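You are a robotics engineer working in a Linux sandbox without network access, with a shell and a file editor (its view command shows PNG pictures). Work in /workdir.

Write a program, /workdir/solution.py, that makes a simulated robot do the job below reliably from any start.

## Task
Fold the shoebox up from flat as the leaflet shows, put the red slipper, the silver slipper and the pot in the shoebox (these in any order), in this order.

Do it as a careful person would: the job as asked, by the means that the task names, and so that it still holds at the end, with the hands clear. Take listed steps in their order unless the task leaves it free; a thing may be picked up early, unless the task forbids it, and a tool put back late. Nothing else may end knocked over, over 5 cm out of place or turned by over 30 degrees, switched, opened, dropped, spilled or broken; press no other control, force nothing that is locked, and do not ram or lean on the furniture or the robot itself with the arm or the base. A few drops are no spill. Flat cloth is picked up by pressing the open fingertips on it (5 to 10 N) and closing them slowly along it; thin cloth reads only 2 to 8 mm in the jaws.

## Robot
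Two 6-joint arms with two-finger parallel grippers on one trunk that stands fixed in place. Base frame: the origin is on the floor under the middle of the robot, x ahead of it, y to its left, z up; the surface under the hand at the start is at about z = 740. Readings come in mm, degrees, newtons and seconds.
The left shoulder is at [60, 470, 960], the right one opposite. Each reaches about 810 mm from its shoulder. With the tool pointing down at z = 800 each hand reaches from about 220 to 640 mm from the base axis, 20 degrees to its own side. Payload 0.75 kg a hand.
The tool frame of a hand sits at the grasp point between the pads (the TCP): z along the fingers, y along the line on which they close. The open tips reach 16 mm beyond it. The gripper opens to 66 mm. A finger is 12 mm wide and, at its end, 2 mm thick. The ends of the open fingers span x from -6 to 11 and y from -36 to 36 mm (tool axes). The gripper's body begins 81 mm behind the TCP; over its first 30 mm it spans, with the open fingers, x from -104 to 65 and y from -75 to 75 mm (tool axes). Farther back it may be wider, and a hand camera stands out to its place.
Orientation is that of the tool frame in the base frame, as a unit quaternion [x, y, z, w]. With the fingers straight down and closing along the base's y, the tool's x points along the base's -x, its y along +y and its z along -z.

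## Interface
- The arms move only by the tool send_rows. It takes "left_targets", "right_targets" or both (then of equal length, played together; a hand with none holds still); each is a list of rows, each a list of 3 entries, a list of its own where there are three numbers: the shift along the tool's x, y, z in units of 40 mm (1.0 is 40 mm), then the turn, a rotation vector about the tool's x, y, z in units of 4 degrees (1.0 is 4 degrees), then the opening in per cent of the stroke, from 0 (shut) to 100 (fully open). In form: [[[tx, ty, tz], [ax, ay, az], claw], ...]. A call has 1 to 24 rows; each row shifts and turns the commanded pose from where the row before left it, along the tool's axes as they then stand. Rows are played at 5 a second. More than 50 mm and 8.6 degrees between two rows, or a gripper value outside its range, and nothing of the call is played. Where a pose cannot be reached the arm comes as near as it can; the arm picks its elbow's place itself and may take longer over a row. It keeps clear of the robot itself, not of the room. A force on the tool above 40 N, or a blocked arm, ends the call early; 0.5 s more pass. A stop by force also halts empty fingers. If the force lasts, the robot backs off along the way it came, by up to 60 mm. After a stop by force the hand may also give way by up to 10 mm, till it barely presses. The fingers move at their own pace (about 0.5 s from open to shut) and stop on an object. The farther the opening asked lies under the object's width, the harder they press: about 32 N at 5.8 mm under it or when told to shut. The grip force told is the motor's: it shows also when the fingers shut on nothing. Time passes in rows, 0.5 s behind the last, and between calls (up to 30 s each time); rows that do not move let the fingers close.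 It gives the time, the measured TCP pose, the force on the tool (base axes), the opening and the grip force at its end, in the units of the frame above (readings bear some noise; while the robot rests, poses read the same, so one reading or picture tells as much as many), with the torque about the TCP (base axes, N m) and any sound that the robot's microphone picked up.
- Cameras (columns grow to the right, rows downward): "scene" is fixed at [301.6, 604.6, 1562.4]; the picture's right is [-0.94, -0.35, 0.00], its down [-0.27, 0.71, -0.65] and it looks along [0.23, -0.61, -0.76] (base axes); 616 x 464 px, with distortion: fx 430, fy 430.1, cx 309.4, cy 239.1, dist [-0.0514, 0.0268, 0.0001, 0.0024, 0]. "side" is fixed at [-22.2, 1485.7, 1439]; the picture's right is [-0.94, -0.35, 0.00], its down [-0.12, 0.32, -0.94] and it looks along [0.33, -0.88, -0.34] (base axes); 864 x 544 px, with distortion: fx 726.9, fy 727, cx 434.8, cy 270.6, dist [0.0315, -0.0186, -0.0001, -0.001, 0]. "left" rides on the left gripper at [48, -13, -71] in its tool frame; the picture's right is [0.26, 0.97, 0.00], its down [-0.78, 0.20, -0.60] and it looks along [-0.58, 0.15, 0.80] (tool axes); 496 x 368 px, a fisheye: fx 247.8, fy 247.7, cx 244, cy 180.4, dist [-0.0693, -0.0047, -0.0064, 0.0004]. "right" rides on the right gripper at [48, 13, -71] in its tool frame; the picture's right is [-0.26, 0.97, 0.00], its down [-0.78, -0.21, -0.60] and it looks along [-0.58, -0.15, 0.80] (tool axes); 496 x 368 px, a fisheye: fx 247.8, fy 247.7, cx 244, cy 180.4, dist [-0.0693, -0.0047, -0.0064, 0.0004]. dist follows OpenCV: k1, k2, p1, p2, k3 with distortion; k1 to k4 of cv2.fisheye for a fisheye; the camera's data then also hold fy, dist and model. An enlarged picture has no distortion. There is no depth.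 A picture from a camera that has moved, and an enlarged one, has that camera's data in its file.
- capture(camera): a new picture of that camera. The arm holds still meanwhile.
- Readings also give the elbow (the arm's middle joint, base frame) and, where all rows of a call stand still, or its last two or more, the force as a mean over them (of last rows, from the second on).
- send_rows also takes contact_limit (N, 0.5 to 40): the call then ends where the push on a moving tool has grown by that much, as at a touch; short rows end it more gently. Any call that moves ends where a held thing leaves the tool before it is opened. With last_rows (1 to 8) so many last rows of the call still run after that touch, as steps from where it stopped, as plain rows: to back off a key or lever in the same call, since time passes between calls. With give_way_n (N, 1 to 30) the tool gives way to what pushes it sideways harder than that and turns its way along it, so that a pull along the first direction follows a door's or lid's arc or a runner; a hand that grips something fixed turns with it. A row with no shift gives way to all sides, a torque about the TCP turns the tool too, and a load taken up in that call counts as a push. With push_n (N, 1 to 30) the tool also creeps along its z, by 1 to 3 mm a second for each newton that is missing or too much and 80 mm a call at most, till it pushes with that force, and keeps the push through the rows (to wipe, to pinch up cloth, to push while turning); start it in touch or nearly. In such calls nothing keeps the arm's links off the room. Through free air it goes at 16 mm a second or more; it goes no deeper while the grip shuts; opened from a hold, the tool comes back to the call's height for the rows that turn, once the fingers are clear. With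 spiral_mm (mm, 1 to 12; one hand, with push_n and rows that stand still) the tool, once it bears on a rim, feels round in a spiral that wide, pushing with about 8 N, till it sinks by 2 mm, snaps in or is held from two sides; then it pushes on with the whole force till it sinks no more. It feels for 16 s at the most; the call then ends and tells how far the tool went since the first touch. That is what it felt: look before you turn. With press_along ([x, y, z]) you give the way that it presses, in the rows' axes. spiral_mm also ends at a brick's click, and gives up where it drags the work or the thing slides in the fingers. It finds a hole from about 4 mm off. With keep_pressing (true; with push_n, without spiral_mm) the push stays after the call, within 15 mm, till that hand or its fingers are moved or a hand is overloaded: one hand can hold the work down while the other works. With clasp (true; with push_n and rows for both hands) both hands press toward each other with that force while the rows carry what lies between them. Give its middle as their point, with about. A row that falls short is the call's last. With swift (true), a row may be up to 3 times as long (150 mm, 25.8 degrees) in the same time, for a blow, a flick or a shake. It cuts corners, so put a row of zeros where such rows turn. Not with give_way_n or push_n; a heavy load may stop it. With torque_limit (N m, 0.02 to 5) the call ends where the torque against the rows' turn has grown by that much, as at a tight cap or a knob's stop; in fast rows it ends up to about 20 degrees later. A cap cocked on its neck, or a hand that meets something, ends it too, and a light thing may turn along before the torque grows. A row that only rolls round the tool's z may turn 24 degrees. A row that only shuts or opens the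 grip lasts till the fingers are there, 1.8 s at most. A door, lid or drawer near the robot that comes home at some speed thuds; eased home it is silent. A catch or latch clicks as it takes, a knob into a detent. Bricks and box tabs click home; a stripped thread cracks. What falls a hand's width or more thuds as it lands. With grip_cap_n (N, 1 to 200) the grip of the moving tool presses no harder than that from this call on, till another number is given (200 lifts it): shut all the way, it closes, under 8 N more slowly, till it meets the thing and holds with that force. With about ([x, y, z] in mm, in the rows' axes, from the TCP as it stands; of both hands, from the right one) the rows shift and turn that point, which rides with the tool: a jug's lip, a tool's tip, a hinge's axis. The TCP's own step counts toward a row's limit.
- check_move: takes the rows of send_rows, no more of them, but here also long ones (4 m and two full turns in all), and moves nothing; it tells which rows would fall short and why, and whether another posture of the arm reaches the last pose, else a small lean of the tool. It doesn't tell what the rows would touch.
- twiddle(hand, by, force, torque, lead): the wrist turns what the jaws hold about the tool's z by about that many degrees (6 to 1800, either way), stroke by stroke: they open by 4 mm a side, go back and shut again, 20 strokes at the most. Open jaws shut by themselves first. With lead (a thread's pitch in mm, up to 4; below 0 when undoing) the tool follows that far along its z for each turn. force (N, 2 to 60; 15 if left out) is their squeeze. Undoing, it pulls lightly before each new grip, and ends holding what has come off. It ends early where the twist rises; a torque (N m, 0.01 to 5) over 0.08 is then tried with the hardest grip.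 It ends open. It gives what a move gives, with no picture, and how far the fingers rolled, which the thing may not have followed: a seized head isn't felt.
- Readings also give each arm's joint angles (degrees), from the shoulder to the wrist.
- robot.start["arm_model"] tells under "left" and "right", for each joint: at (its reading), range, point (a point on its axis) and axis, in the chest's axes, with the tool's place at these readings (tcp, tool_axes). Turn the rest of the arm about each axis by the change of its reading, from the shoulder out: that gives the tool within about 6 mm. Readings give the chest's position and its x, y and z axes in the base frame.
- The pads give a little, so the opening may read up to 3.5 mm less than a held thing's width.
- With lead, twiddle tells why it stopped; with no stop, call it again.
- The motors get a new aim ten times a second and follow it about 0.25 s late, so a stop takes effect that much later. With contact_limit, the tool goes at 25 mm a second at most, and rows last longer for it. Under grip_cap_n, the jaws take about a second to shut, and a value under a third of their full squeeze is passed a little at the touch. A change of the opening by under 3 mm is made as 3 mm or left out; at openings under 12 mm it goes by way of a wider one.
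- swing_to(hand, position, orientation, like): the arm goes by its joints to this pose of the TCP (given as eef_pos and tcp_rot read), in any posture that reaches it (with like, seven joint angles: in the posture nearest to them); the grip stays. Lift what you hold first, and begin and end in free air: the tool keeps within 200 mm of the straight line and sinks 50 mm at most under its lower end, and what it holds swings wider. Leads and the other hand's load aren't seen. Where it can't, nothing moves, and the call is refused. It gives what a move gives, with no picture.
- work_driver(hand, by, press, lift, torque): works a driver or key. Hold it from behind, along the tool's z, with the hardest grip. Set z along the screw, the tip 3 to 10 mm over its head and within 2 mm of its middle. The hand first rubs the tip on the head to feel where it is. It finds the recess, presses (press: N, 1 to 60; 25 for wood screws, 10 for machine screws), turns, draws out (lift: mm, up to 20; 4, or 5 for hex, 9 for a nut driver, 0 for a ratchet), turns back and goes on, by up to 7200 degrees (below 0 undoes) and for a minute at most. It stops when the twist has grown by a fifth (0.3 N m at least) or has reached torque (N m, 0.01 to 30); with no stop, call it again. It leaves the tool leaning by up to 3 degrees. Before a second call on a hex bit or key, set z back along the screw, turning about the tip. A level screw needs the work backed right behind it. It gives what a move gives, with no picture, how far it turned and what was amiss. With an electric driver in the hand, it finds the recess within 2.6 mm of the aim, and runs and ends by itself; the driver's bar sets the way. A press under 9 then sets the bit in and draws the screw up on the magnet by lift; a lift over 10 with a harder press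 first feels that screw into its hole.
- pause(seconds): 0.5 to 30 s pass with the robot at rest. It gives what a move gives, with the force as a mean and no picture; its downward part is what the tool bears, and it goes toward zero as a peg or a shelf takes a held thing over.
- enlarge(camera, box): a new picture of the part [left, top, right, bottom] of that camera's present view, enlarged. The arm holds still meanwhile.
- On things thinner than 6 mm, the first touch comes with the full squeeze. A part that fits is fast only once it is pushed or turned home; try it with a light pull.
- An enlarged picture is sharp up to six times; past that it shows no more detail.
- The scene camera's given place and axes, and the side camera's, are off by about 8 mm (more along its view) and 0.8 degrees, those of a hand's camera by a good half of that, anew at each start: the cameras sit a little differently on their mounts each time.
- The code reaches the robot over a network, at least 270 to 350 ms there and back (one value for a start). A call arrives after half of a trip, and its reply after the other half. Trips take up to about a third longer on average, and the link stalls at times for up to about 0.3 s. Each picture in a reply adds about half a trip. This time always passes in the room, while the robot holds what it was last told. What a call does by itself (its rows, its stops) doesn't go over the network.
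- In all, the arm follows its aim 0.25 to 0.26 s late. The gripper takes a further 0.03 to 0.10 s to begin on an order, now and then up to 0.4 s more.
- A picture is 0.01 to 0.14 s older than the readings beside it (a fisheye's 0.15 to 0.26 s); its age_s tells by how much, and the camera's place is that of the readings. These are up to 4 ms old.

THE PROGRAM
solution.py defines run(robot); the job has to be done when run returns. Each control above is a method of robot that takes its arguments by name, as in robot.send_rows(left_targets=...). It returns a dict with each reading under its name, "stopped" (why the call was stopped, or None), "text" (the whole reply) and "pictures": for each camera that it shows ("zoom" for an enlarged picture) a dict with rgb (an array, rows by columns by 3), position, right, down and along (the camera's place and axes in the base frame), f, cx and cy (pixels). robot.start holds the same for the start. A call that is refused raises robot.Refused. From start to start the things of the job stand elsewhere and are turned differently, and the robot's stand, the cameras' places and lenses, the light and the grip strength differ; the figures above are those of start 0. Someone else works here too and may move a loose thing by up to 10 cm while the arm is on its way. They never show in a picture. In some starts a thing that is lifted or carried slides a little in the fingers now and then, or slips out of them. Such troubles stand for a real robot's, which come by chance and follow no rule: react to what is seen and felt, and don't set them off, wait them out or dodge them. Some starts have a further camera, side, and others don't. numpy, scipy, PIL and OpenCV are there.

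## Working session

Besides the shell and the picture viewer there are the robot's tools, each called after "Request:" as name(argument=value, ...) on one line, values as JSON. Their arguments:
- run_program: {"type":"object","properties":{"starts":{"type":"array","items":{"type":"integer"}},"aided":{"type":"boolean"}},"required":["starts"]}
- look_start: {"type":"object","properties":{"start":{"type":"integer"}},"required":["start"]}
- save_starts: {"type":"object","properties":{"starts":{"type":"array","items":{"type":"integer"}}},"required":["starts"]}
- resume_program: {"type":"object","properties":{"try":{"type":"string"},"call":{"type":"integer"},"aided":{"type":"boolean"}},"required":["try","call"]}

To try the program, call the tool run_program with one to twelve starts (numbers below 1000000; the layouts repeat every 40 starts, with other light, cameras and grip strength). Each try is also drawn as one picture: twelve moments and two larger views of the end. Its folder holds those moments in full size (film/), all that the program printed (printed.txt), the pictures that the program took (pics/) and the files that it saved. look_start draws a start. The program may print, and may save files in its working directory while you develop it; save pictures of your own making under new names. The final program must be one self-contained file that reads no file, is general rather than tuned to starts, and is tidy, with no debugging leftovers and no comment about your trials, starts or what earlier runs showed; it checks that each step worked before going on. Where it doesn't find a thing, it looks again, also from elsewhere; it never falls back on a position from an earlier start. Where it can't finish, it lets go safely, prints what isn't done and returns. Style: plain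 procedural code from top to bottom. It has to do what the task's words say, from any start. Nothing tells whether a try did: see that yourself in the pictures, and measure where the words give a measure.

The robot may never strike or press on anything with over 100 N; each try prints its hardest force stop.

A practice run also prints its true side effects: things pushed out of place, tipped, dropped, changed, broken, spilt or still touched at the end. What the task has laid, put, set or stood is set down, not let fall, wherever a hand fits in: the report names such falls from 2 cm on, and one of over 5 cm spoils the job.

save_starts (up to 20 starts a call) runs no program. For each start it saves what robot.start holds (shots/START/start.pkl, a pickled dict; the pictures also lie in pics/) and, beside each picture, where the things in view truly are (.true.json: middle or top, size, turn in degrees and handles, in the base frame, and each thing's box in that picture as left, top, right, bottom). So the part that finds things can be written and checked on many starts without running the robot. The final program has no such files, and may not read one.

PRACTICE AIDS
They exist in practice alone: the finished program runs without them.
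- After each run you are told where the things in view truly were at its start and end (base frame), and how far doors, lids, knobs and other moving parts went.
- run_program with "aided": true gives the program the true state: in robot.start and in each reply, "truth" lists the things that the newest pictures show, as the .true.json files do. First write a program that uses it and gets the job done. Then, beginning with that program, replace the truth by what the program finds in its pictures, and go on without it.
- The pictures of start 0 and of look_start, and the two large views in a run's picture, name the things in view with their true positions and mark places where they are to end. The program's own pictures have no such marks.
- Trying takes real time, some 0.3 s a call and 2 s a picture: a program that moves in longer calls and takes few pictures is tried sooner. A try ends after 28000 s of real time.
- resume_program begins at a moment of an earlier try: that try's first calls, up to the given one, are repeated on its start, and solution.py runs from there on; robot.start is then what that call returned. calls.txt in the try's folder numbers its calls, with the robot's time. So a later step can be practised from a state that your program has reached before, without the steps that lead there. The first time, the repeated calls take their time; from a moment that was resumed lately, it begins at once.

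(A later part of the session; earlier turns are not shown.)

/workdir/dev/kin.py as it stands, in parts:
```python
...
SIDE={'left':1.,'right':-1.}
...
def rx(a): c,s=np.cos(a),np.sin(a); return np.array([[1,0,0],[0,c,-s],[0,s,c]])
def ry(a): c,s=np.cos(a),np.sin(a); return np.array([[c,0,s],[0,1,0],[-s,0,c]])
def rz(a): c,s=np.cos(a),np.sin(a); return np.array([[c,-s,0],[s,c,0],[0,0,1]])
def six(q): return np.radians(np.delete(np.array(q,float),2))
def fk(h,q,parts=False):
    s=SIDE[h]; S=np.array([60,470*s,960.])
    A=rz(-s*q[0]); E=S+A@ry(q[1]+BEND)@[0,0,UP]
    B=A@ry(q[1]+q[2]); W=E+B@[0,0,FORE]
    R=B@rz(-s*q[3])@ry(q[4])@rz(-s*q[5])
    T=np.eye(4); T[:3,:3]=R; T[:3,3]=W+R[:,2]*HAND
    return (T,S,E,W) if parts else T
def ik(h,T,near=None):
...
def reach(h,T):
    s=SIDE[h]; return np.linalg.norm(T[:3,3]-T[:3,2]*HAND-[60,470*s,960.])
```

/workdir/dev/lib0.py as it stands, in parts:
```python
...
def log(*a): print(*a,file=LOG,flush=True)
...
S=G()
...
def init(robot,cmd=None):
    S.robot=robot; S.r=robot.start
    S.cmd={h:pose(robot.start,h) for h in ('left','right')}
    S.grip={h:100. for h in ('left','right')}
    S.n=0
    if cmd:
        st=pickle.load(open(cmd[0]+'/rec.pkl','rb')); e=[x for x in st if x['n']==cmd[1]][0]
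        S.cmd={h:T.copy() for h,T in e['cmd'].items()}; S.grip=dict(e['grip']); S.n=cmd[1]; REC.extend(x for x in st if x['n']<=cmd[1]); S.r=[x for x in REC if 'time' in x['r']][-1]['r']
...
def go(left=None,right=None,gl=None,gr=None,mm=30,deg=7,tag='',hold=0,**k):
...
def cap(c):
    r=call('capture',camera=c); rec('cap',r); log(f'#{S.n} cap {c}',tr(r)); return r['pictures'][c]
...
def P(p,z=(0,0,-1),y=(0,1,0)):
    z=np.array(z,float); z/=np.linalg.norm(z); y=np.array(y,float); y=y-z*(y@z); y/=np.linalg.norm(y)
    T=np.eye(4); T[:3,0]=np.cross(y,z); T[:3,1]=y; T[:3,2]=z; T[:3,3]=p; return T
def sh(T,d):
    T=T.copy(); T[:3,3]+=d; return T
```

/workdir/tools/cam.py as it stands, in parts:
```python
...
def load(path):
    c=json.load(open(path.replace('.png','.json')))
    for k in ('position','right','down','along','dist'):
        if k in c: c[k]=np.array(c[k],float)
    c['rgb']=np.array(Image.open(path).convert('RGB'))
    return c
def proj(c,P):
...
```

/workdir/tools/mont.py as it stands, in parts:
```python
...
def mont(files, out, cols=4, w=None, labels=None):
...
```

View /workdir/view/m.png

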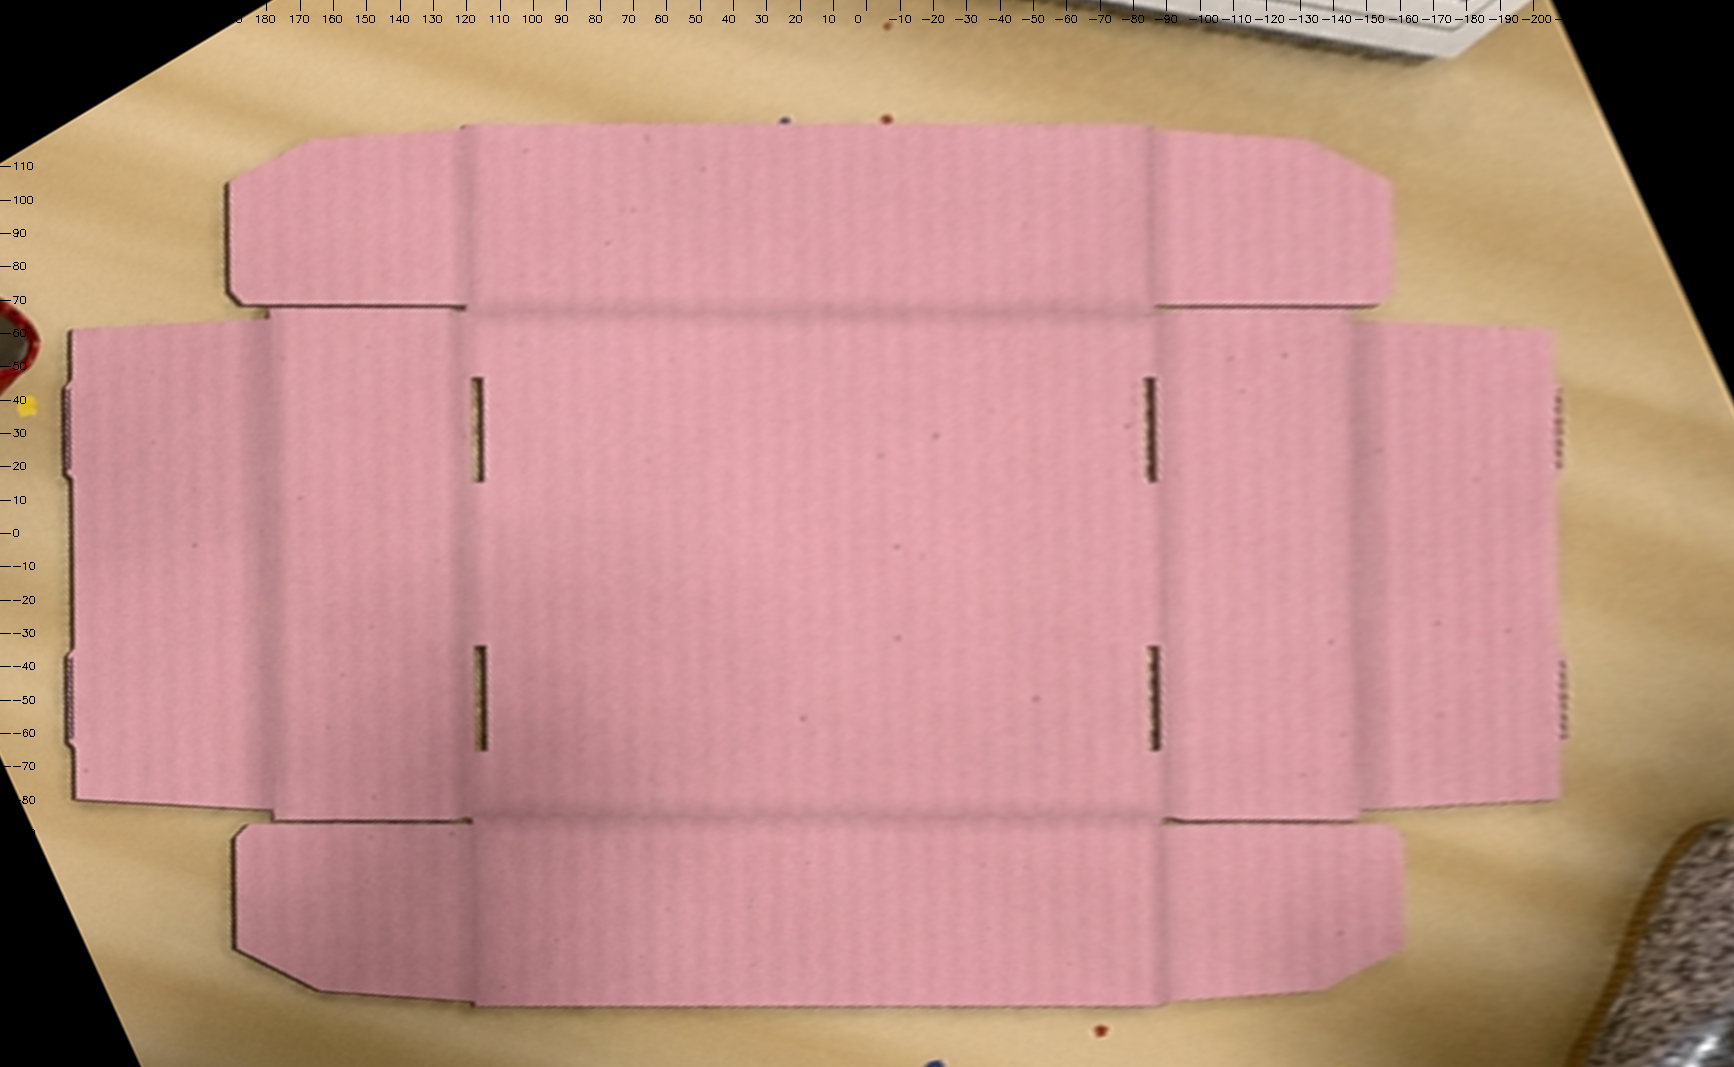

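```bash
cd /workdir && cat > solution.py <<'E'
import sys,time; sys.path.insert(0,'/workdir/dev')
from lib0 import *
from kin import *
def run(robot):
    t0=time.time()
    init(robot); S.pics=robot.start['pictures']
    b=[t for t in robot.start['truth'] if t['name']=='shoebox'][0]['centre']
    rng=np.random.default_rng(int(b[0]))
    park={'left':P([300,380,1000]),'right':P([300,-380,1000])}
    go(left=park['left'],right=park['right'])
    for h in ('left','right'):
        s=SIDE[h]
        for i in range(14):
            while True:
                p=[b[0]+rng.uniform(-90,30),b[1]+s*rng.uniform(-30,160),rng.uniform(820,920)]
                R=rx(-s*np.radians(rng.uniform(-5,40)))@ry(np.radians(rng.uniform(-25,5)))@rz(np.radians(rng.uniform(-50,50)))@P([0,0,0])[:3,:3]
                if i%4==3: R=R@rz(s*np.pi/2)
                T=np.eye(4); T[:3,:3]=R; T[:3,3]=p
                q=np.degrees(ik(h,T))
                if reach(h,T)<585 and q[4]>15 and abs(q[5])<160 and abs(q[3])<110: break
            go(**{h:T},hold=3); 
            c=cap(h); REC[-1]['pic']=c
            d=rng.normal(size=3); d*=12/np.linalg.norm(d)
            go(**{h:sh(T,d)},mm=3,hold=3,tag='small')
            go(**{h:sh(T,[0,0,35])},mm=5,hold=3,tag='up')
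            if i%3==0: c=cap(h); REC[-1]['pic']=c
            go(**{h:sh(T,[0,0,0])},mm=5,hold=3,tag='down')
        go(**{h:park[h]})
    log(time.time()-t0)
E
python3 - <<'E'
import sys; sys.path.insert(0,'/workdir/dev')
from kin import *
print(rx(-np.radians(30))@[0,0,-1], ry(-np.radians(20))@[0,0,-1])
E
```

```text
[ 0.        -0.5       -0.8660254] [ 0.34202014  0.         -0.93969262]
```

Request:
run_program(starts=[39,19], aided=true)

```text
start 39: the program ran to its end; ended at 360 s after 155 calls; force stops 0; side effects: none; picture: runs/006_start39/film.png
truly, at the start (base frame, mm): shoebox middle [411.0, -17.0, 741.0], turned -91.0 degrees; red slipper middle [403.0, 336.0, 758.0], turned -56.0 degrees; shoebox inside top [415.0, -17.0, 742.0], turned -91.0 degrees; silver slipper middle [327.0, -298.0, 758.0], turned 14.0 degrees; pot middle [534.0, -286.0, 759.0], turned -86.0 degrees; shoebox left front ear middle [311.0, 123.0, 741.0], turned to 0.0 degrees (shut 90.0, open 0.0); shoebox right front ear middle [305.0, -152.0, 741.0], turned to 0.0 degrees (shut 90.0, open 0.0); shoebox right outer wall middle [408.0, -152.0, 741.0], turned to 0.0 degrees (shut 90.0, open 0.0); shoebox right wall top middle [407.0, -182.0, 741.0], turned to 0.0 degrees (shut 90.0, open 0.0); shoebox front wall middle [307.0, -15.0, 741.0], turned to 0.0 degrees (shut 90.0, open 0.0); shoebox right inner wall middle [407.0, -213.0, 741.0], turned to 0.0 degrees (shut 90.0, open 0.0); shoebox left outer wall middle [414.0, 117.0, 741.0], turned to 0.0 degrees (shut 90.0, open 0.0); shoebox left wall top middle [415.0, 148.0, 741.0], turned to 0.0 degrees (shut 90.0, open 0.0); shoebox left inner wall middle [416.0, 178.0, 741.0], turned to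 0.0 degrees (shut 90.0, open 0.0); shoebox right back ear middle [511.0, -157.0, 741.0], turned to 0.0 degrees (shut 90.0, open 0.0); shoebox left back ear middle [517.0, 118.0, 741.0], turned to 0.0 degrees (shut 90.0, open 0.0)
truly, at the end (base frame, mm): shoebox middle [411.0, -17.0, 741.0], turned -91.0 degrees; red slipper middle [403.0, 336.0, 758.0], turned -56.0 degrees; shoebox inside top [415.0, -17.0, 742.0], turned -91.0 degrees; silver slipper middle [327.0, -298.0, 758.0], turned 14.0 degrees; pot middle [534.0, -286.0, 759.0], turned -86.0 degrees; shoebox right inner wall middle [407.0, -213.0, 741.0], turned to 0.0 degrees (shut 90.0, open 0.0); shoebox right wall top middle [407.0, -182.0, 741.0], turned to 0.0 degrees (shut 90.0, open 0.0); shoebox right front ear middle [305.0, -152.0, 741.0], turned to 0.0 degrees (shut 90.0, open 0.0); shoebox left inner wall middle [416.0, 178.0, 741.0], turned to 0.0 degrees (shut 90.0, open 0.0); shoebox right outer wall middle [408.0, -152.0, 741.0], turned to 0.0 degrees (shut 90.0, open 0.0); shoebox left front ear middle [311.0, 123.0, 741.0], turned to 0.0 degrees (shut 90.0, open 0.0); shoebox left wall top middle [415.0, 148.0, 741.0], turned to 0.0 degrees (shut 90.0, open 0.0); shoebox left outer wall middle [414.0, 117.0, 741.0], turned to 0.0 degrees (shut 90.0, open 0.0); shoebox right back ear middle [511.0, -157.0, 741.0], turned to 0.0 degrees (shut 90.0, open 0.0); shoebox left back ear middle [517.0, 118.0, 741.0], turned to 0.0 degrees (shut 90.0, open 0.0); shoebox front wall middle [307.0, -15.0, 741.0], turned to 0.0 degrees (shut 90.0, open 0.0)
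truly, parts that move: shoebox left front ear turns from 90 (shut) to 0 (open) degrees: 0 at the start, 0 to 0 on the way, 0 at the end; shoebox right front ear turns from 90 (shut) to 0 (open) degrees: 0 at the start, 0 to 0 on the way, 0 at the end; shoebox right outer wall turns from 90 (shut) to 0 (open) degrees: 0 at the start, 0 to 0 on the way, 0 at the end; shoebox right wall top turns from 90 (shut) to 0 (open) degrees: 0 at the start, 0 to 0 on the way, 0 at the end; shoebox front wall turns from 90 (shut) to 0 (open) degrees: 0 at the start, 0 to 0 on the way, 0 at the end; shoebox right inner wall turns from 90 (shut) to 0 (open) degrees: 0 at the start, 0 to 0 on the way, 0 at the end; shoebox left outer wall turns from 90 (shut) to 0 (open) degrees: 0 at the start, 0 to 0 on the way, 0 at the end; shoebox left wall top turns from 90 (shut) to 0 (open) degrees: 0 at the start, 0 to 0 on the way, 0 at the end

start 19: the program ran to its end; ended at 351 s after 153 calls; force stops 0; side effects: none; picture: runs/006_start19/film.png
truly, at the start (base frame, mm): shoebox middle [375.0, 20.0, 741.0], turned -95.0 degrees; red slipper middle [308.0, 323.0, 758.0], turned -141.0 degrees; shoebox inside top [379.0, 19.0, 742.0], turned -95.0 degrees; silver slipper middle [336.0, -303.0, 758.0], turned -120.0 degrees; pot middle [512.0, -290.0, 759.0], turned -93.0 degrees; shoebox right inner wall middle [359.0, -175.0, 741.0], turned to 0.0 degrees (shut 90.0, open 0.0); shoebox right wall top middle [362.0, -145.0, 741.0], turned to 0.0 degrees (shut 90.0, open 0.0); shoebox right outer wall middle [364.0, -114.0, 741.0], turned to 0.0 degrees (shut 90.0, open 0.0); shoebox front wall middle [271.0, 28.0, 741.0], turned to 0.0 degrees (shut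 90.0, open 0.0); shoebox left front ear middle [283.0, 165.0, 741.0], turned to 0.0 degrees (shut 90.0, open 0.0); shoebox right back ear middle [467.0, -126.0, 741.0], turned to 0.0 degrees (shut 90.0, open 0.0); shoebox right front ear middle [261.0, -109.0, 741.0], turned to 0.0 degrees (shut 90.0, open 0.0); shoebox left outer wall middle [386.0, 154.0, 741.0], turned to 0.0 degrees (shut 90.0, open 0.0); shoebox left wall top middle [388.0, 184.0, 741.0], turned to 0.0 degrees (shut 90.0, open 0.0); shoebox left inner wall middle [391.0, 215.0, 741.0], turned to 0.0 degrees (shut 90.0, open 0.0); shoebox back wall middle [479.0, 11.0, 741.0], turned to 0.0 degrees (shut 90.0, open 0.0)
truly, at the end (base frame, mm): shoebox middle [375.0, 20.0, 741.0], turned -95.0 degrees; red slipper middle [308.0, 323.0, 758.0], turned -141.0 degrees; shoebox inside top [379.0, 19.0, 742.0], turned -95.0 degrees; silver slipper middle [336.0, -303.0, 758.0], turned -120.0 degrees; pot middle [512.0, -290.0, 759.0], turned -93.0 degrees; shoebox left inner wall middle [391.0, 215.0, 741.0], turned to 0.0 degrees (shut 90.0, open 0.0); shoebox right inner wall middle [359.0, -175.0, 741.0], turned to 0.0 degrees (shut 90.0, open 0.0); shoebox left wall top middle [388.0, 184.0, 741.0], turned to 0.0 degrees (shut 90.0, open 0.0); shoebox left front ear middle [283.0, 165.0, 741.0], turned to 0.0 degrees (shut 90.0, open 0.0); shoebox right wall top middle [362.0, -145.0, 741.0], turned to 0.0 degrees (shut 90.0, open 0.0); shoebox left outer wall middle [386.0, 154.0, 741.0], turned to 0.0 degrees (shut 90.0, open 0.0); shoebox right outer wall middle [364.0, -114.0, 741.0], turned to 0.0 degrees (shut 90.0, open 0.0); shoebox right front ear middle [261.0, -109.0, 741.0], turned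 to 0.0 degrees (shut 90.0, open 0.0); shoebox right back ear middle [467.0, -126.0, 741.0], turned to 0.0 degrees (shut 90.0, open 0.0); shoebox left back ear middle [489.0, 149.0, 741.0], turned to 0.0 degrees (shut 90.0, open 0.0); shoebox front wall middle [271.0, 28.0, 741.0], turned to 0.0 degrees (shut 90.0, open 0.0)
truly, parts that move: shoebox right inner wall turns from 90 (shut) to 0 (open) degrees: 0 at the start, 0 to 0 on the way, 0 at the end; shoebox right wall top turns from 90 (shut) to 0 (open) degrees: 0 at the start, 0 to 0 on the way, 0 at the end; shoebox right outer wall turns from 90 (shut) to 0 (open) degrees: 0 at the start, 0 to 0 on the way, 0 at the end; shoebox front wall turns from 90 (shut) to 0 (open) degrees: 0 at the start, 0 to 0 on the way, 0 at the end; shoebox left front ear turns from 90 (shut) to 0 (open) degrees: 0 at the start, 0 to 0 on the way, 0 at the end; shoebox right back ear turns from 90 (shut) to 0 (open) degrees: 0 at the start, 0 to 0 on the way, 0 at the end; shoebox right front ear turns from 90 (shut) to 0 (open) degrees: 0 at the start, 0 to 0 on the way, 0 at the end; shoebox left outer wall turns from 90 (shut) to 0 (open) degrees: 0 at the start, 0 to 0 on the way, 0 at the end
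```

```bash
cd /workdir; for d in $(ls -d runs/* | tail -2); do tail -2 $d/log.txt; grep -c STOP $d/log.txt; done
```

```text
#153  t=351 R[ 300.5 -376.9  998.6] c-m[-0.5 -3.1  1.4] a0.4 F[7.5 3.7 1.1] o66 box[375, 20, 741] -95/0  
379.0880310535431
0
#155  t=360 R[ 299.7 -375.1 1000. ] c-m[ 0.3 -4.9  0. ] a0.9 F[5.5 3.1 1.3] o66 box[411, -17, 741] -91/0  
388.66447043418884
0
```

```bash
cd /workdir && cat > tools/plot.py <<'E'
import numpy as np, cv2
def scatter(series,title='',W=460,H=300,xl=None,yl=None):
    im=np.full((H,W,3),255,np.uint8); X=np.concatenate([s[0] for s in series]); Y=np.concatenate([s[1] for s in series])
    x0,x1=xl or (X.min(),X.max()); y0,y1=yl or (Y.min(),Y.max()); x1+=1e-6;y1+=1e-6
    f=lambda x,y:(int(40+(x-x0)/(x1-x0)*(W-50)),int(H-20-(y-y0)/(y1-y0)*(H-40)))
    for t in np.linspace(0,1,5):
        y=y0+t*(y1-y0); cv2.line(im,f(x0,y),f(x1,y),(225,225,225)); cv2.putText(im,f'{y:.2f}',(0,f(x0,y)[1]+3),0,.35,(0,0,0))
        x=x0+t*(x1-x0); cv2.putText(im,f'{x:.1f}',(f(x,y0)[0]-15,H-5),0,.35,(0,0,0))
    cv2.line(im,f(x0,0),f(x1,0),(150,150,150))
    C=[(220,0,0),(0,0,220),(255,140,0),(0,170,170),(0,150,0),(150,0,150),(0,0,0),(120,120,120)]
    for s,c in zip(series,C):
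        for x,y in zip(*s[:2]): cv2.circle(im,f(x,y),2,c,-1)
    cv2.putText(im,title,(150,12),0,.45,(0,0,0)); return im
E
python3 - <<'E'
import sys,pickle; sys.path[:0]=['/workdir/dev','/workdir/tools']
from kin import *; from plot import *; from mont import mont
np.set_printoptions(precision=2,suppress=True,linewidth=200)
ims=[]
D={}
for d in ('006_start39','006_start19'):
  R=pickle.load(open(f'/workdir/runs/{d}/rec.pkl','rb'))
  for h in ('left','right'):
    prev=None; rows=[]
    for e in R:
        r=e['r']
        if 'time' not in r: continue
        q=six(r[h+'_joint angles']); qc=ik(h,e['cmd'][h],q)
        if prev is not None and np.abs(qc-prev[1]).max()>1e-3 and e['tag'] in ('small','up','down'):
            T,S_,E,W=fk(h,q,True); rad=lambda p:np.hypot(*(p-S_)[:2])
            rows.append(np.r_[np.degrees(q),np.degrees(qc-q),np.degrees(q-prev[0]),rad(E),rad(W),rad(T[:3,3])])
        prev=(q,qc)
    D[d,h]=np.array(rows)
for j in range(6):
    ims.append(scatter([(np.clip(a[:,12+j],-5,5),a[:,6+j]) for a in D.values()],f'j{j} lag vs move'))
for j in (1,2):
    ims.append(scatter([(a[np.abs(a[:,12+j])>.7,19],a[np.abs(a[:,12+j])>.7,6+j]) for a in D.values()],f'j{j} lag vs wrist radius'))
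mont(ims,'/workdir/view/m.png',4)
E
```

```text
(no output)
```

View /workdir/view/m.png

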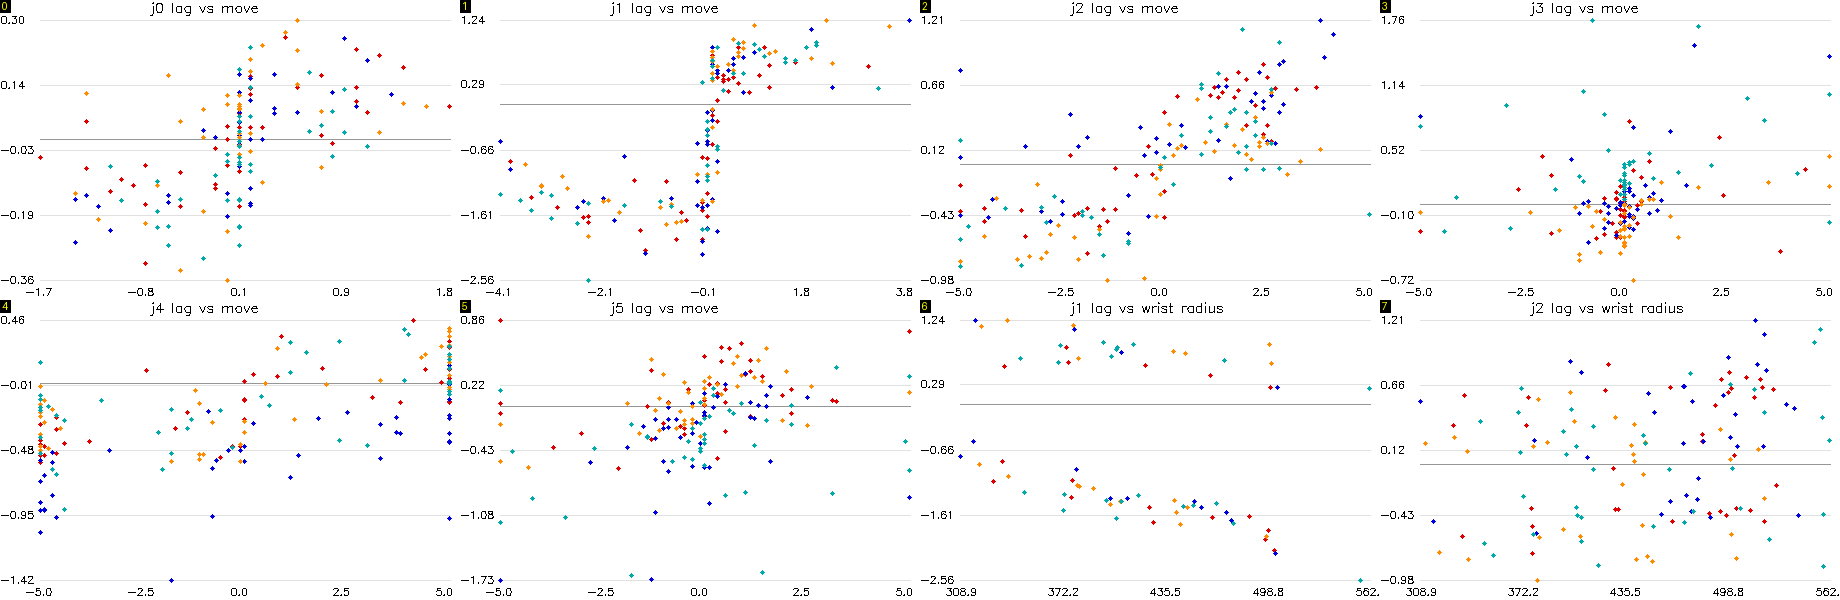

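```bash
cd /workdir && cat > dev/vis0.py <<'E'
import numpy as np, cv2, sys
sys.path.insert(0,'/workdir/tools')
from cam import proj
from scipy.spatial.transform import Rotation as Rot
from scipy.ndimage import map_coordinates
Q=[(133.2,0),(133.2,103.4),(131.7,104.5),(128.5,152),(116,174.3),(82,174.3),(78.3,170.5),(78.3,163),(74.5,163),(71,223),(0,223)]
def outline():
    q=np.array(Q,float); h=np.r_[q,(q*[-1,1])[::-1][1:]]; return np.r_[h,(h*[1,-1])[::-1][1:]]
def samples(step=4):
    o=outline(); Pp=[];N=[]
    for a,b in zip(o[:-1],o[1:]):
        L=np.linalg.norm(b-a)
        if L<9: continue
        n=int(L/step); t=(b-a)/L
        for s in np.linspace(2.5,L-2.5,n):
            p=a+t*s
            if abs(p[1])>222 and 24<abs(p[0])<57: continue
            Pp.append([*p,0.9]); N.append([t[1],-t[0],0])
    return np.array(Pp),np.array(N)
SP,SN=samples()
def pink(rgb):
    f=rgb.astype(np.float32)+8
    return cv2.GaussianBlur(np.log(f[...,2]/f[...,1]),(0,0),.7), cv2.GaussianBlur(f.mean(2),(0,0),.7)
def camT(c):
    T=np.eye(4); T[:3,:3]=Rot.from_matrix(np.array([c['right'],c['down'],c['along']]).T).as_matrix(); T[:3,3]=c['position']; return T
def withT(c,T):
    d=dict(c); d['right'],d['down'],d['along'],d['position']=T[:3,0],T[:3,1],T[:3,2],T[:3,3]; return d
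def delta(x):
    T=np.eye(4); T[:3,:3]=Rot.from_rotvec(x[3:]).as_matrix(); T[:3,3]=x[:3]; return T
def fit(c,B,radii=(28,20,12,8,5,3,3),prior=(30,.1)):
    pk,br=pink(c['rgb']); T0=camT(c); x=np.zeros(6); H,W=pk.shape
    Pw=SP@B[:3,:3].T+B[:3,3]; Nw=SN@B[:3,:3].T; Tw=np.cross([0,0,1],Nw)
    f=lambda x,P=Pw:proj(withT(c,T0@delta(x)),P)
    dark=0.35*np.percentile(br,80)
    for R in radii:
        uv=f(x); t=f(x,Pw+Tw)-uv; n=np.c_[t[:,1],-t[:,0]]; n/=np.linalg.norm(n,axis=1)[:,None]+1e-9; n*=np.sign(((f(x,Pw+Nw)-uv)*n).sum(1))[:,None]
        s=np.arange(-R-3,R+3.01,.5); X=uv[:,None]+n[:,None]*s[None,:,None]
        a=map_coordinates(pk,[X[...,1],X[...,0]],order=1,cval=np.nan); b=map_coordinates(br,[X[...,1],X[...,0]],order=1,cval=0)
        g=(a[:,:-6]-a[:,6:]); g[(b[:,:-6]<dark)|(b[:,6:]<dark)|np.isnan(g)]=0
        k=g.argmax(1); m=g.max(1); ok=(m>max(.06,.4*np.percentile(m,85)))&(k>0)&(k<g.shape[1]-1)
        i=np.arange(len(k)); kk=np.clip(k,1,g.shape[1]-2); den=g[i,kk-1]-2*g[i,kk]+g[i,kk+1]
        d=s[3:-3][kk]+.5*np.where(den<0,(g[i,kk-1]-g[i,kk+1])/(2*den-1e-9),0)
        tgt=uv+n*d[:,None]
        for it in range(4):
            u0=f(x); r=((u0-tgt)*n).sum(1)[ok]
            J=np.stack([((f(x+np.eye(6)[j]*e)-u0)*n).sum(1)[ok]/e for j,e in enumerate([.1]*3+[1e-3]*3)],1)
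            w=1/(1+(r/max(.6,R/4))**2); L=np.diag([1/prior[0]**2]*3+[1/prior[1]**2]*3)*max(1,R/2)**2
            x-=np.linalg.solve(J.T@(J*w[:,None])+L,J.T@(w*r)+L@x)
    cov=np.linalg.inv(J.T@(J*w[:,None])+L)
    return T0@delta(x),int((np.abs(r)<1).sum()),float(np.sqrt(np.mean(r[np.abs(r)<2]**2))) if len(r) else 9,cov
def draw(c,T,B,s=2):
    im=cv2.resize(c['rgb'],None,fx=s,fy=s,interpolation=cv2.INTER_CUBIC)
    for TT,col in ((camT(c),(0,0,255)),(T,(0,255,0))):
        for u in proj(withT(c,TT),SP@B[:3,:3].T+B[:3,3]): cv2.circle(im,(int((u[0]+.5)*s),int((u[1]+.5)*s)),1,col,-1)
    return im
def boxT(x,y,a):
    B=np.eye(4); B[:3,:3]=Rot.from_euler('z',a,degrees=True).as_matrix(); B[:3,3]=[x,y,740.9]; return B
E
python3 - <<'E'
import sys,pickle; sys.path[:0]=['/workdir/dev','/workdir/tools']
from kin import *; from vis0 import *; from mont import mont
np.set_printoptions(precision=1,suppress=True,linewidth=200)
ims=[];out={}
for d,B in (('006_start39',boxT(411,-17,-1.3)),('006_start19',boxT(375,20,-4.5))):
  R=pickle.load(open(f'/workdir/runs/{d}/rec.pkl','rb'))
  for e in R:
    if 'time' in e['r']: last=e['r']
    if 'pic' in e:
        c=e['pic']; h='left' if np.linalg.norm(np.array(last['left_eef_pos'])-c['position'])<120 else 'right'
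        M=np.eye(4); M[:3,:3]=Rot.from_quat(last[h+'_tcp_rot']).as_matrix(); M[:3,3]=last[h+'_eef_pos']
        T,n,rms,cov=fit(c,B); X=np.linalg.inv(M)@camT(c); Mt=T@np.linalg.inv(X)
        out.setdefault((d,h),[]).append((six(last[h+'_joint angles']),M,T,X,cov,n))
        if d.endswith('39'): print(h[0],n,round(rms,2),'q',np.degrees(six(last[h+'_joint angles'])).round(0),'dp',Mt[:3,3]-M[:3,3],'dr',np.degrees(Rot.from_matrix(Mt[:3,:3]@M[:3,:3].T).as_rotvec()),'tool',np.degrees(Rot.from_matrix(M[:3,:3].T@Mt[:3,:3]).as_rotvec()))
        if len(out[d,h])%6==1 and d.endswith('39'): ims.append(draw(c,T,B,1))
print(X)
mont(ims[:8],'/workdir/view/m.png',4); pickle.dump(out,open('/workdir/view/pnp.pkl','wb'))
E
```

```text
l 238 0.24 q [ 41.  10. 109.  32.  47.  13.] dp [-5.6  4.7 -2.9] dr [ 2.4  2.7 -0.1] tool [-2.   2.7 -1.3]
l 240 0.27 q [ 42.   9. 106.  29.  52.  17.] dp [-4.8  5.3 -2.6] dr [2.7 2.6 0.1] tool [-2.3  2.6 -1.5]
l 211 0.33 q [55. 35. 71. -4. 73.  8.] dp [ 3.7 10.8  3.1] dr [3.  0.5 2.2] tool [-1.6  2.7 -2. ]
l 142 0.31 q [53. 33. 80. -3. 53. 55.] dp [ 0.   6.4 -1.6] dr [3.1 1.4 2.1] tool [-3.5  1.  -1.8]
l 209 0.35 q [ 50.  23.  99.   5.  45. -46.] dp [ 4.3  9.  -2. ] dr [2.3 1.6 1.3] tool [ 1.4  2.3 -1.4]
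l 220 0.36 q [ 50.  20.  97.   5.  51. -46.] dp [ 4.5  9.1 -1.7] dr [2.4 1.5 1.5] tool [ 1.3  2.5 -1.5]
l 137 0.35 q [ 56.  39.  65. -15.  68.  48.] dp [2.4 8.4 0.3] dr [2.7 0.4 2.9] tool [-3.3  1.2 -2. ]
l 161 0.24 q [49. 35. 74. -1. 53. 55.] dp [-1.6  6.1 -3.6] dr [2.9 1.5 2. ] tool [-3.4  0.7 -1.6]
l 231 0.33 q [ 48.  12. 122.  61.  18. -52.] dp [-5.4 -2.2 -3.9] dr [-0.2  3.  -1. ] tool [ 2.2  2.  -1.1]
l 239 0.35 q [ 47.   7. 120.  45.  22. -36.] dp [-4.6  0.  -5.5] dr [ 0.8  3.  -0.7] tool [ 1.4  2.6 -1.2]
l 159 0.29 q [ 49.  35.  80.  10.  46. -74.] dp [ 4.6  7.8 -2.9] dr [2.  2.1 1. ] tool [ 2.4  1.1 -1.4]
l 135 0.29 q [42. 38. 70.  8. 68. 73.] dp [-3.4  4.6 -0.2] dr [3.4 1.8 1.5] tool [-3.7 -0.5 -1.8]
l 119 0.26 q [53. 31. 89.  0. 52. 92.] dp [-1.8  4.3 -0.2] dr [3.2 1.5 1.8] tool [-3.4 -1.2 -1.7]
l 131 0.29 q [53. 28. 87.  0. 57. 92.] dp [-1.4  4.4 -0.1] dr [3.4 1.4 1.9] tool [-3.5 -1.3 -1.8]
l 180 0.3 q [57. 32. 79. -3. 46. 99.] dp [-1.2  4.5 -3.5] dr [2.8 1.6 1.9] tool [-3.1 -1.3 -1.5]
l 218 0.38 q [ 52.  21.  97. -14.  56. -19.] dp [ 7.4 10.4  2.6] dr [2.4 0.6 2.4] tool [ 0.1  2.9 -1.7]
l 179 0.24 q [ 53.  16. 111. -17.  28.  82.] dp [ 1.9  5.  -2.9] dr [2.6 1.7 2.2] tool [-3.5  0.2 -1.5]
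l 182 0.22 q [ 53.  12. 109. -14.  33.  79.] dp [ 1.9  5.4 -2.5] dr [2.6 1.8 2.3] tool [-3.6  0.3 -1.6]
l 146 0.34 q [52. 36. 78. 24. 37. -9.] dp [-1.8 10.6 -6.2] dr [1.8 2.6 0.1] tool [ 0.2  2.8 -1.3]
r 173 0.29 q [52. 31. 73.  5. 68. 53.] dp [ 8.  -3.5 -2.5] dr [-2.2 -0.1  0.7] tool [ 2.2 -0.1 -0.8]
r 175 0.32 q [52. 32. 68.  5. 74. 53.] dp [ 8.  -3.3 -2.8] dr [-2.2 -0.1  0.7] tool [ 2.2 -0.1 -0.7]
r 157 0.42 q [ 63.  34.  77. -19.  60.  65.] dp [11.4 -3.   0.6] dr [-2.3 -0.6  0.2] tool [ 2.2 -0.3 -1. ]
r 93 0.31 q [45. 27. 89. -7. 61. 58.] dp [10.  -3.1  1. ] dr [-2.2  0.9  0.7] tool [ 2.2  0.5 -1. ]
r 174 0.22 q [ 54.  19. 111.  -6.  29. -57.] dp [ 1.7  0.7 -3. ] dr [-2.2  0.4  1.2] tool [-1.5  1.3 -1.5]
r 177 0.22 q [ 54.  15. 110.  -4.  34. -58.] dp [ 1.6  0.5 -3.6] dr [-2.2  0.3  1.1] tool [-1.4  1.4 -1.4]
r 162 0.28 q [51. 43. 61. 10. 64. 55.] dp [10.  -1.5 -2.7] dr [-2.4  0.5  0.7] tool [ 2.5  0.3 -0.6]
r 154 0.3 q [48. 30. 83. -1. 57. 75.] dp [10.9 -2.8 -1. ] dr [-2.6  1.   0.5] tool [ 2.7 -0.2 -0.7]
r 174 0.27 q [50. 30. 80. 12. 53. 64.] dp [10.6 -0.8 -2.5] dr [-2.6  1.   0.8] tool [ 2.8  0.2 -0.6]
r 177 0.31 q [50. 30. 78. 11. 58. 65.] dp [11.  -0.6 -3.1] dr [-2.6  0.9  0.7] tool [ 2.8  0.2 -0.5]
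r 189 0.29 q [ 38.  31.  86.   9.  60. -97.] dp [-0.5  2.  -0.7] dr [-2.1  1.3  1.3] tool [-2.5  0.7 -1. ]
r 218 0.42 q [ 40.  16. 127.  65.  22. -47.] dp [2.8 6.8 1. ] dr [-0.2  1.2  2.1] tool [-1.   1.8 -1.2]
r 140 0.36 q [ 51.  29.  84. -13.  43.  38.] dp [10.6 -2.1 -2.1] dr [-2.   0.2  0.5] tool [ 1.5  0.9 -1.2]
r 146 0.36 q [ 51.  29.  81. -12.  48.  36.] dp [10.9 -1.4 -2. ] dr [-2.2  0.4  0.4] tool [ 1.6  1.2 -1.1]
r 189 0.33 q [43. 27. 92. -2. 64.  5.] dp [8.2 0.5 0. ] dr [-2.2  1.1  0.7] tool [ 1.   2.2 -0.7]
r 133 0.29 q [ 55.  37.  65. -14.  59.  -6.] dp [ 9.3 -2.8 -2.2] dr [-1.6  0.4  0.6] tool [ 0.1  1.4 -1.1]
r 122 0.27 q [49. 37. 69.  3. 55. 46.] dp [10.6 -2.8 -2.9] dr [-2.1  0.6  0.8] tool [ 1.9  0.9 -0.9]
r 130 0.31 q [49. 37. 66.  3. 60. 46.] dp [11.1 -0.5 -2.9] dr [-2.5  0.8  0.5] tool [ 2.4  1.  -0.7]
r 186 0.36 q [ 55.  19. 101.  10.  35.  68.] dp [ 8.7 -1.2 -3.5] dr [-2.4  0.5  0.9] tool [ 2.4  0.1 -1. ]
[[ -0.3  -0.8  -0.6  48.7]
 [  1.   -0.2  -0.2  12.3]
 [  0.   -0.6   0.8 -70.8]
 [  0.    0.    0.    1. ]]
```

View /workdir/view/m.png

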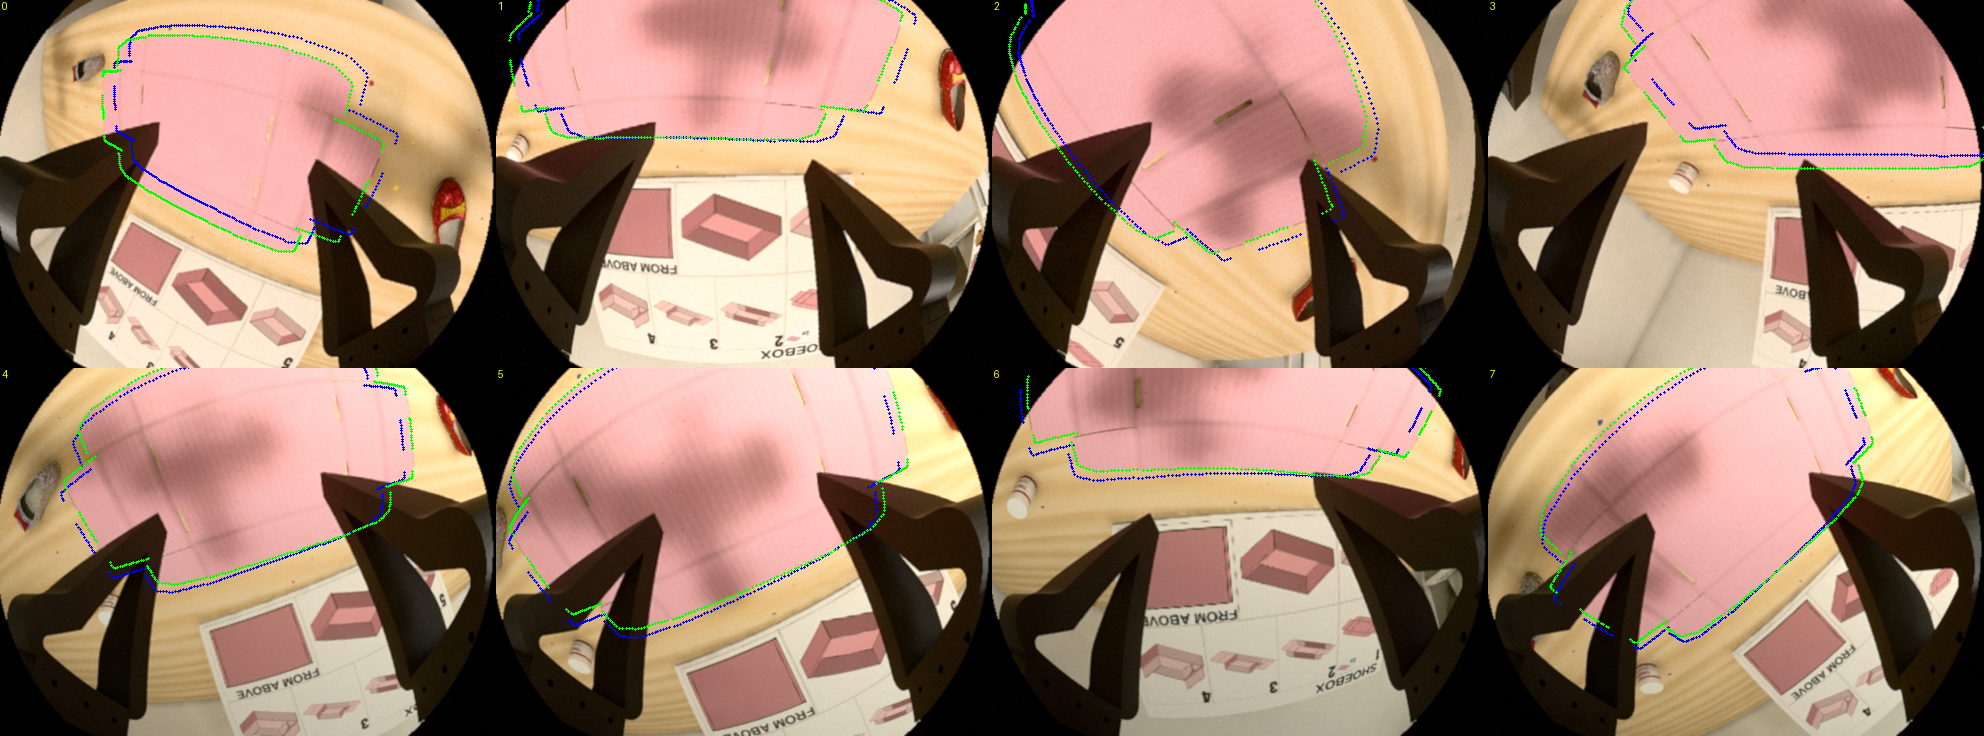

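```bash
cd /workdir && cat > tools/calfit.py <<'E'
import sys,pickle; sys.path[:0]=['/workdir/dev','/workdir/tools']
from kin import *; from vis0 import *
from scipy.optimize import least_squares
np.set_printoptions(precision=2,suppress=True,linewidth=200)
out=pickle.load(open('/workdir/view/pnp.pkl','rb'))
def grav(h,q):
    def U(q):
        T,S,E,W=fk(h,q,True); return (0.8*(S[2]+E[2])/2+0.7*(E[2]+W[2])/2+0.9*(W[2]+T[2,2]*80-T[2,0]*8))*9.81e-3
    return -np.array([(U(q+np.eye(6)[j]*1e-4)-U(q))/1e-4 for j in range(6)])
for key,D in out.items():
    h=key[1]; X=D[0][3]; G=[grav(h,d[0]) for d in D]
    for name,mask in (('off+cam',[1]*12+[0]*18),('+sag',[1]*18+[0]*12),('+sag+play',[1]*24+[0]*6),('+base',[1]*18+[0]*6+[1]*6),('all',[1]*30)):
        mask=np.array(mask)
        def pred(x,d,g):
            x=x*mask
            dq=np.radians(x[:6]+x[12:18]*g+x[18:24]*np.tanh(g/.03))
            Tm=d[1]@np.linalg.inv(fk(h,d[0]))@fk(h,d[0]+dq) if 0 else fk(h,d[0]+dq)@np.linalg.inv(fk(h,d[0]))@d[1]
            C=np.eye(4); C[:3,3]=[400,0,740]
            return C@delta(np.r_[x[24:27],np.radians(x[27:30])])@np.linalg.inv(C)@Tm@delta(np.r_[x[6:9],np.radians(x[9:12])])@X
        def err(x):
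            o=[]
            for d,g in zip(D,G):
                E=np.linalg.inv(d[2])@pred(x,d,g); tip=np.linalg.inv(X)@[0,0,16,1]
                o.append(np.r_[d[2][:3,:3]@((E@tip)[:3]-tip[:3]),np.degrees(Rot.from_matrix(E[:3,:3]).as_rotvec())])
            return np.array(o)
        pr=np.array([2]*6+[4]*3+[.6]*3+[1]*6+[1]*6+[3]*3+[.5]*3)
        s=least_squares(lambda x:np.r_[(err(x)/[.7,.7,.7,.2,.2,.2]).ravel(),x/pr],np.zeros(30),loss='soft_l1'); x=s.x
        print(key,name,'rms',np.sqrt((err(x)**2).mean(0)),'' if name not in('+sag','all') else f'\n     off{x[:6]} cam{x[6:12]} sag{x[12:18]} play{x[18:24]} base{x[24:]}')
E
python3 tools/calfit.py
```

```text
('006_start39', 'left') off+cam rms [1.32 1.12 1.31 0.29 0.25 0.13] 
('006_start39', 'left') +sag rms [1.33 1.03 0.84 0.3  0.18 0.13] 
     off[-0.26  2.6  -1.88 -1.01  3.86  1.82] cam[ 4.16  2.43 -3.89 -0.41 -0.22 -0.13] sag[-0.   -0.12 -0.16  0.19 -0.29  0.35] play[0. 0. 0. 0. 0. 0.] base[0. 0. 0. 0. 0. 0.]
('006_start39', 'left') +sag+play rms [1.3  1.02 0.84 0.3  0.16 0.14] 
('006_start39', 'left') +base rms [0.52 1.16 0.55 0.16 0.18 0.1 ] 
('006_start39', 'left') all rms [0.51 1.16 0.55 0.16 0.18 0.1 ] 
     off[ 0.06 -0.03 -0.15 -1.61  2.72  2.41] cam[ 4.16  2.7   0.27 -0.43 -0.36 -0.14] sag[-0.   -0.   -0.06  0.28  0.19 -0.01] play[ 0.   -0.01 -0.04  0.05  0.45  0.02] base[ 3.18 -4.28 -1.32 -0.02  0.74 -0.1 ]
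('006_start39', 'right') off+cam rms [1.32 1.89 0.8  0.29 0.47 0.15] 
('006_start39', 'right') +sag rms [1.12 1.72 0.87 0.27 0.43 0.15] 
     off[-0.5   1.7  -0.63 -0.83  2.53 -0.92] cam[-4.83  2.45 -2.57  0.09 -0.2  -0.08] sag[-0.   -0.   -0.42 -0.24 -0.08  0.67] play[0. 0. 0. 0. 0. 0.] base[0. 0. 0. 0. 0. 0.]
('006_start39', 'right') +sag+play rms [1.12 1.71 0.87 0.28 0.38 0.18] 
('006_start39', 'right') +base rms [1.18 1.47 0.56 0.24 0.27 0.13] 
('006_start39', 'right') all rms [1.17 1.48 0.55 0.24 0.25 0.12] 
     off[-0.11 -0.19  0.31 -1.01  1.92 -0.32] cam[-4.55  1.87  1.51  0.08 -0.27 -0.03] sag[ 0.   -0.   -0.01  0.11 -0.02 -0.  ] play[ 0.   -0.05  0.08  0.03 -0.15  0.23] base[ 6.27  4.03 -0.37 -0.17  0.27  0.24]
('006_start19', 'left') off+cam rms [1.1  0.95 0.72 0.25 0.27 0.19] 
('006_start19', 'left') +sag rms [1.1  0.88 0.77 0.22 0.26 0.19] 
     off[ 1.9   1.33 -1.05 -5.01 -0.16  3.14] cam[-3.72 -0.48  3.93 -0.23 -0.19 -0.16] sag[-0.   -0.05  0.03  0.92 -0.22  0.12] play[0. 0. 0. 0. 0. 0.] base[0. 0. 0. 0. 0. 0.]
('006_start19', 'left') +sag+play rms [1.11 0.89 0.75 0.22 0.26 0.18] 
('006_start19', 'left') +base rms [0.46 0.95 0.75 0.18 0.25 0.11] 
('006_start19', 'left') all rms [0.45 0.94 0.75 0.18 0.25 0.1 ] 
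     off[ 1.59  0.37 -0.26 -5.03 -0.34  2.35] cam[-3.4  -0.45  6.4  -0.14 -0.1  -0.14] sag[-0.   -0.   -0.03  0.61  0.03  0.  ] play[ 0.    0.09 -0.07  0.05 -0.06  0.08] base[-0.84 -1.8  -0.08  0.15  0.15  0.52]
('006_start19', 'right') off+cam rms [0.63 1.03 0.57 0.16 0.32 0.11] 
('006_start19', 'right') +sag rms [0.67 1.   0.51 0.16 0.3  0.11] 
     off[ 0.63  1.19 -1.23 -2.15  0.08 -0.48] cam[ 0.55 -1.8  -2.23  0.02 -0.33 -0.04] sag[-0.   -0.04  0.12 -0.11 -0.1   0.37] play[0. 0. 0. 0. 0. 0.] base[0. 0. 0. 0. 0. 0.]
('006_start19', 'right') +sag+play rms [0.64 0.96 0.51 0.16 0.3  0.11] 
('006_start19', 'right') +base rms [0.59 1.13 0.45 0.13 0.3  0.12] 
('006_start19', 'right') all rms [0.58 1.08 0.46 0.14 0.3  0.12] 
     off[ 0.61  0.7  -0.62 -2.11 -0.36 -0.6 ] cam[ 0.57 -1.9  -1.41 -0.05 -0.35 -0.05] sag[-0.   -0.03  0.1   0.29 -0.07  0.08] play[-0.    0.17 -0.15 -0.03  0.29  0.26] base[ 0.71  1.12  0.78 -0.07 -0.02  0.02]
```

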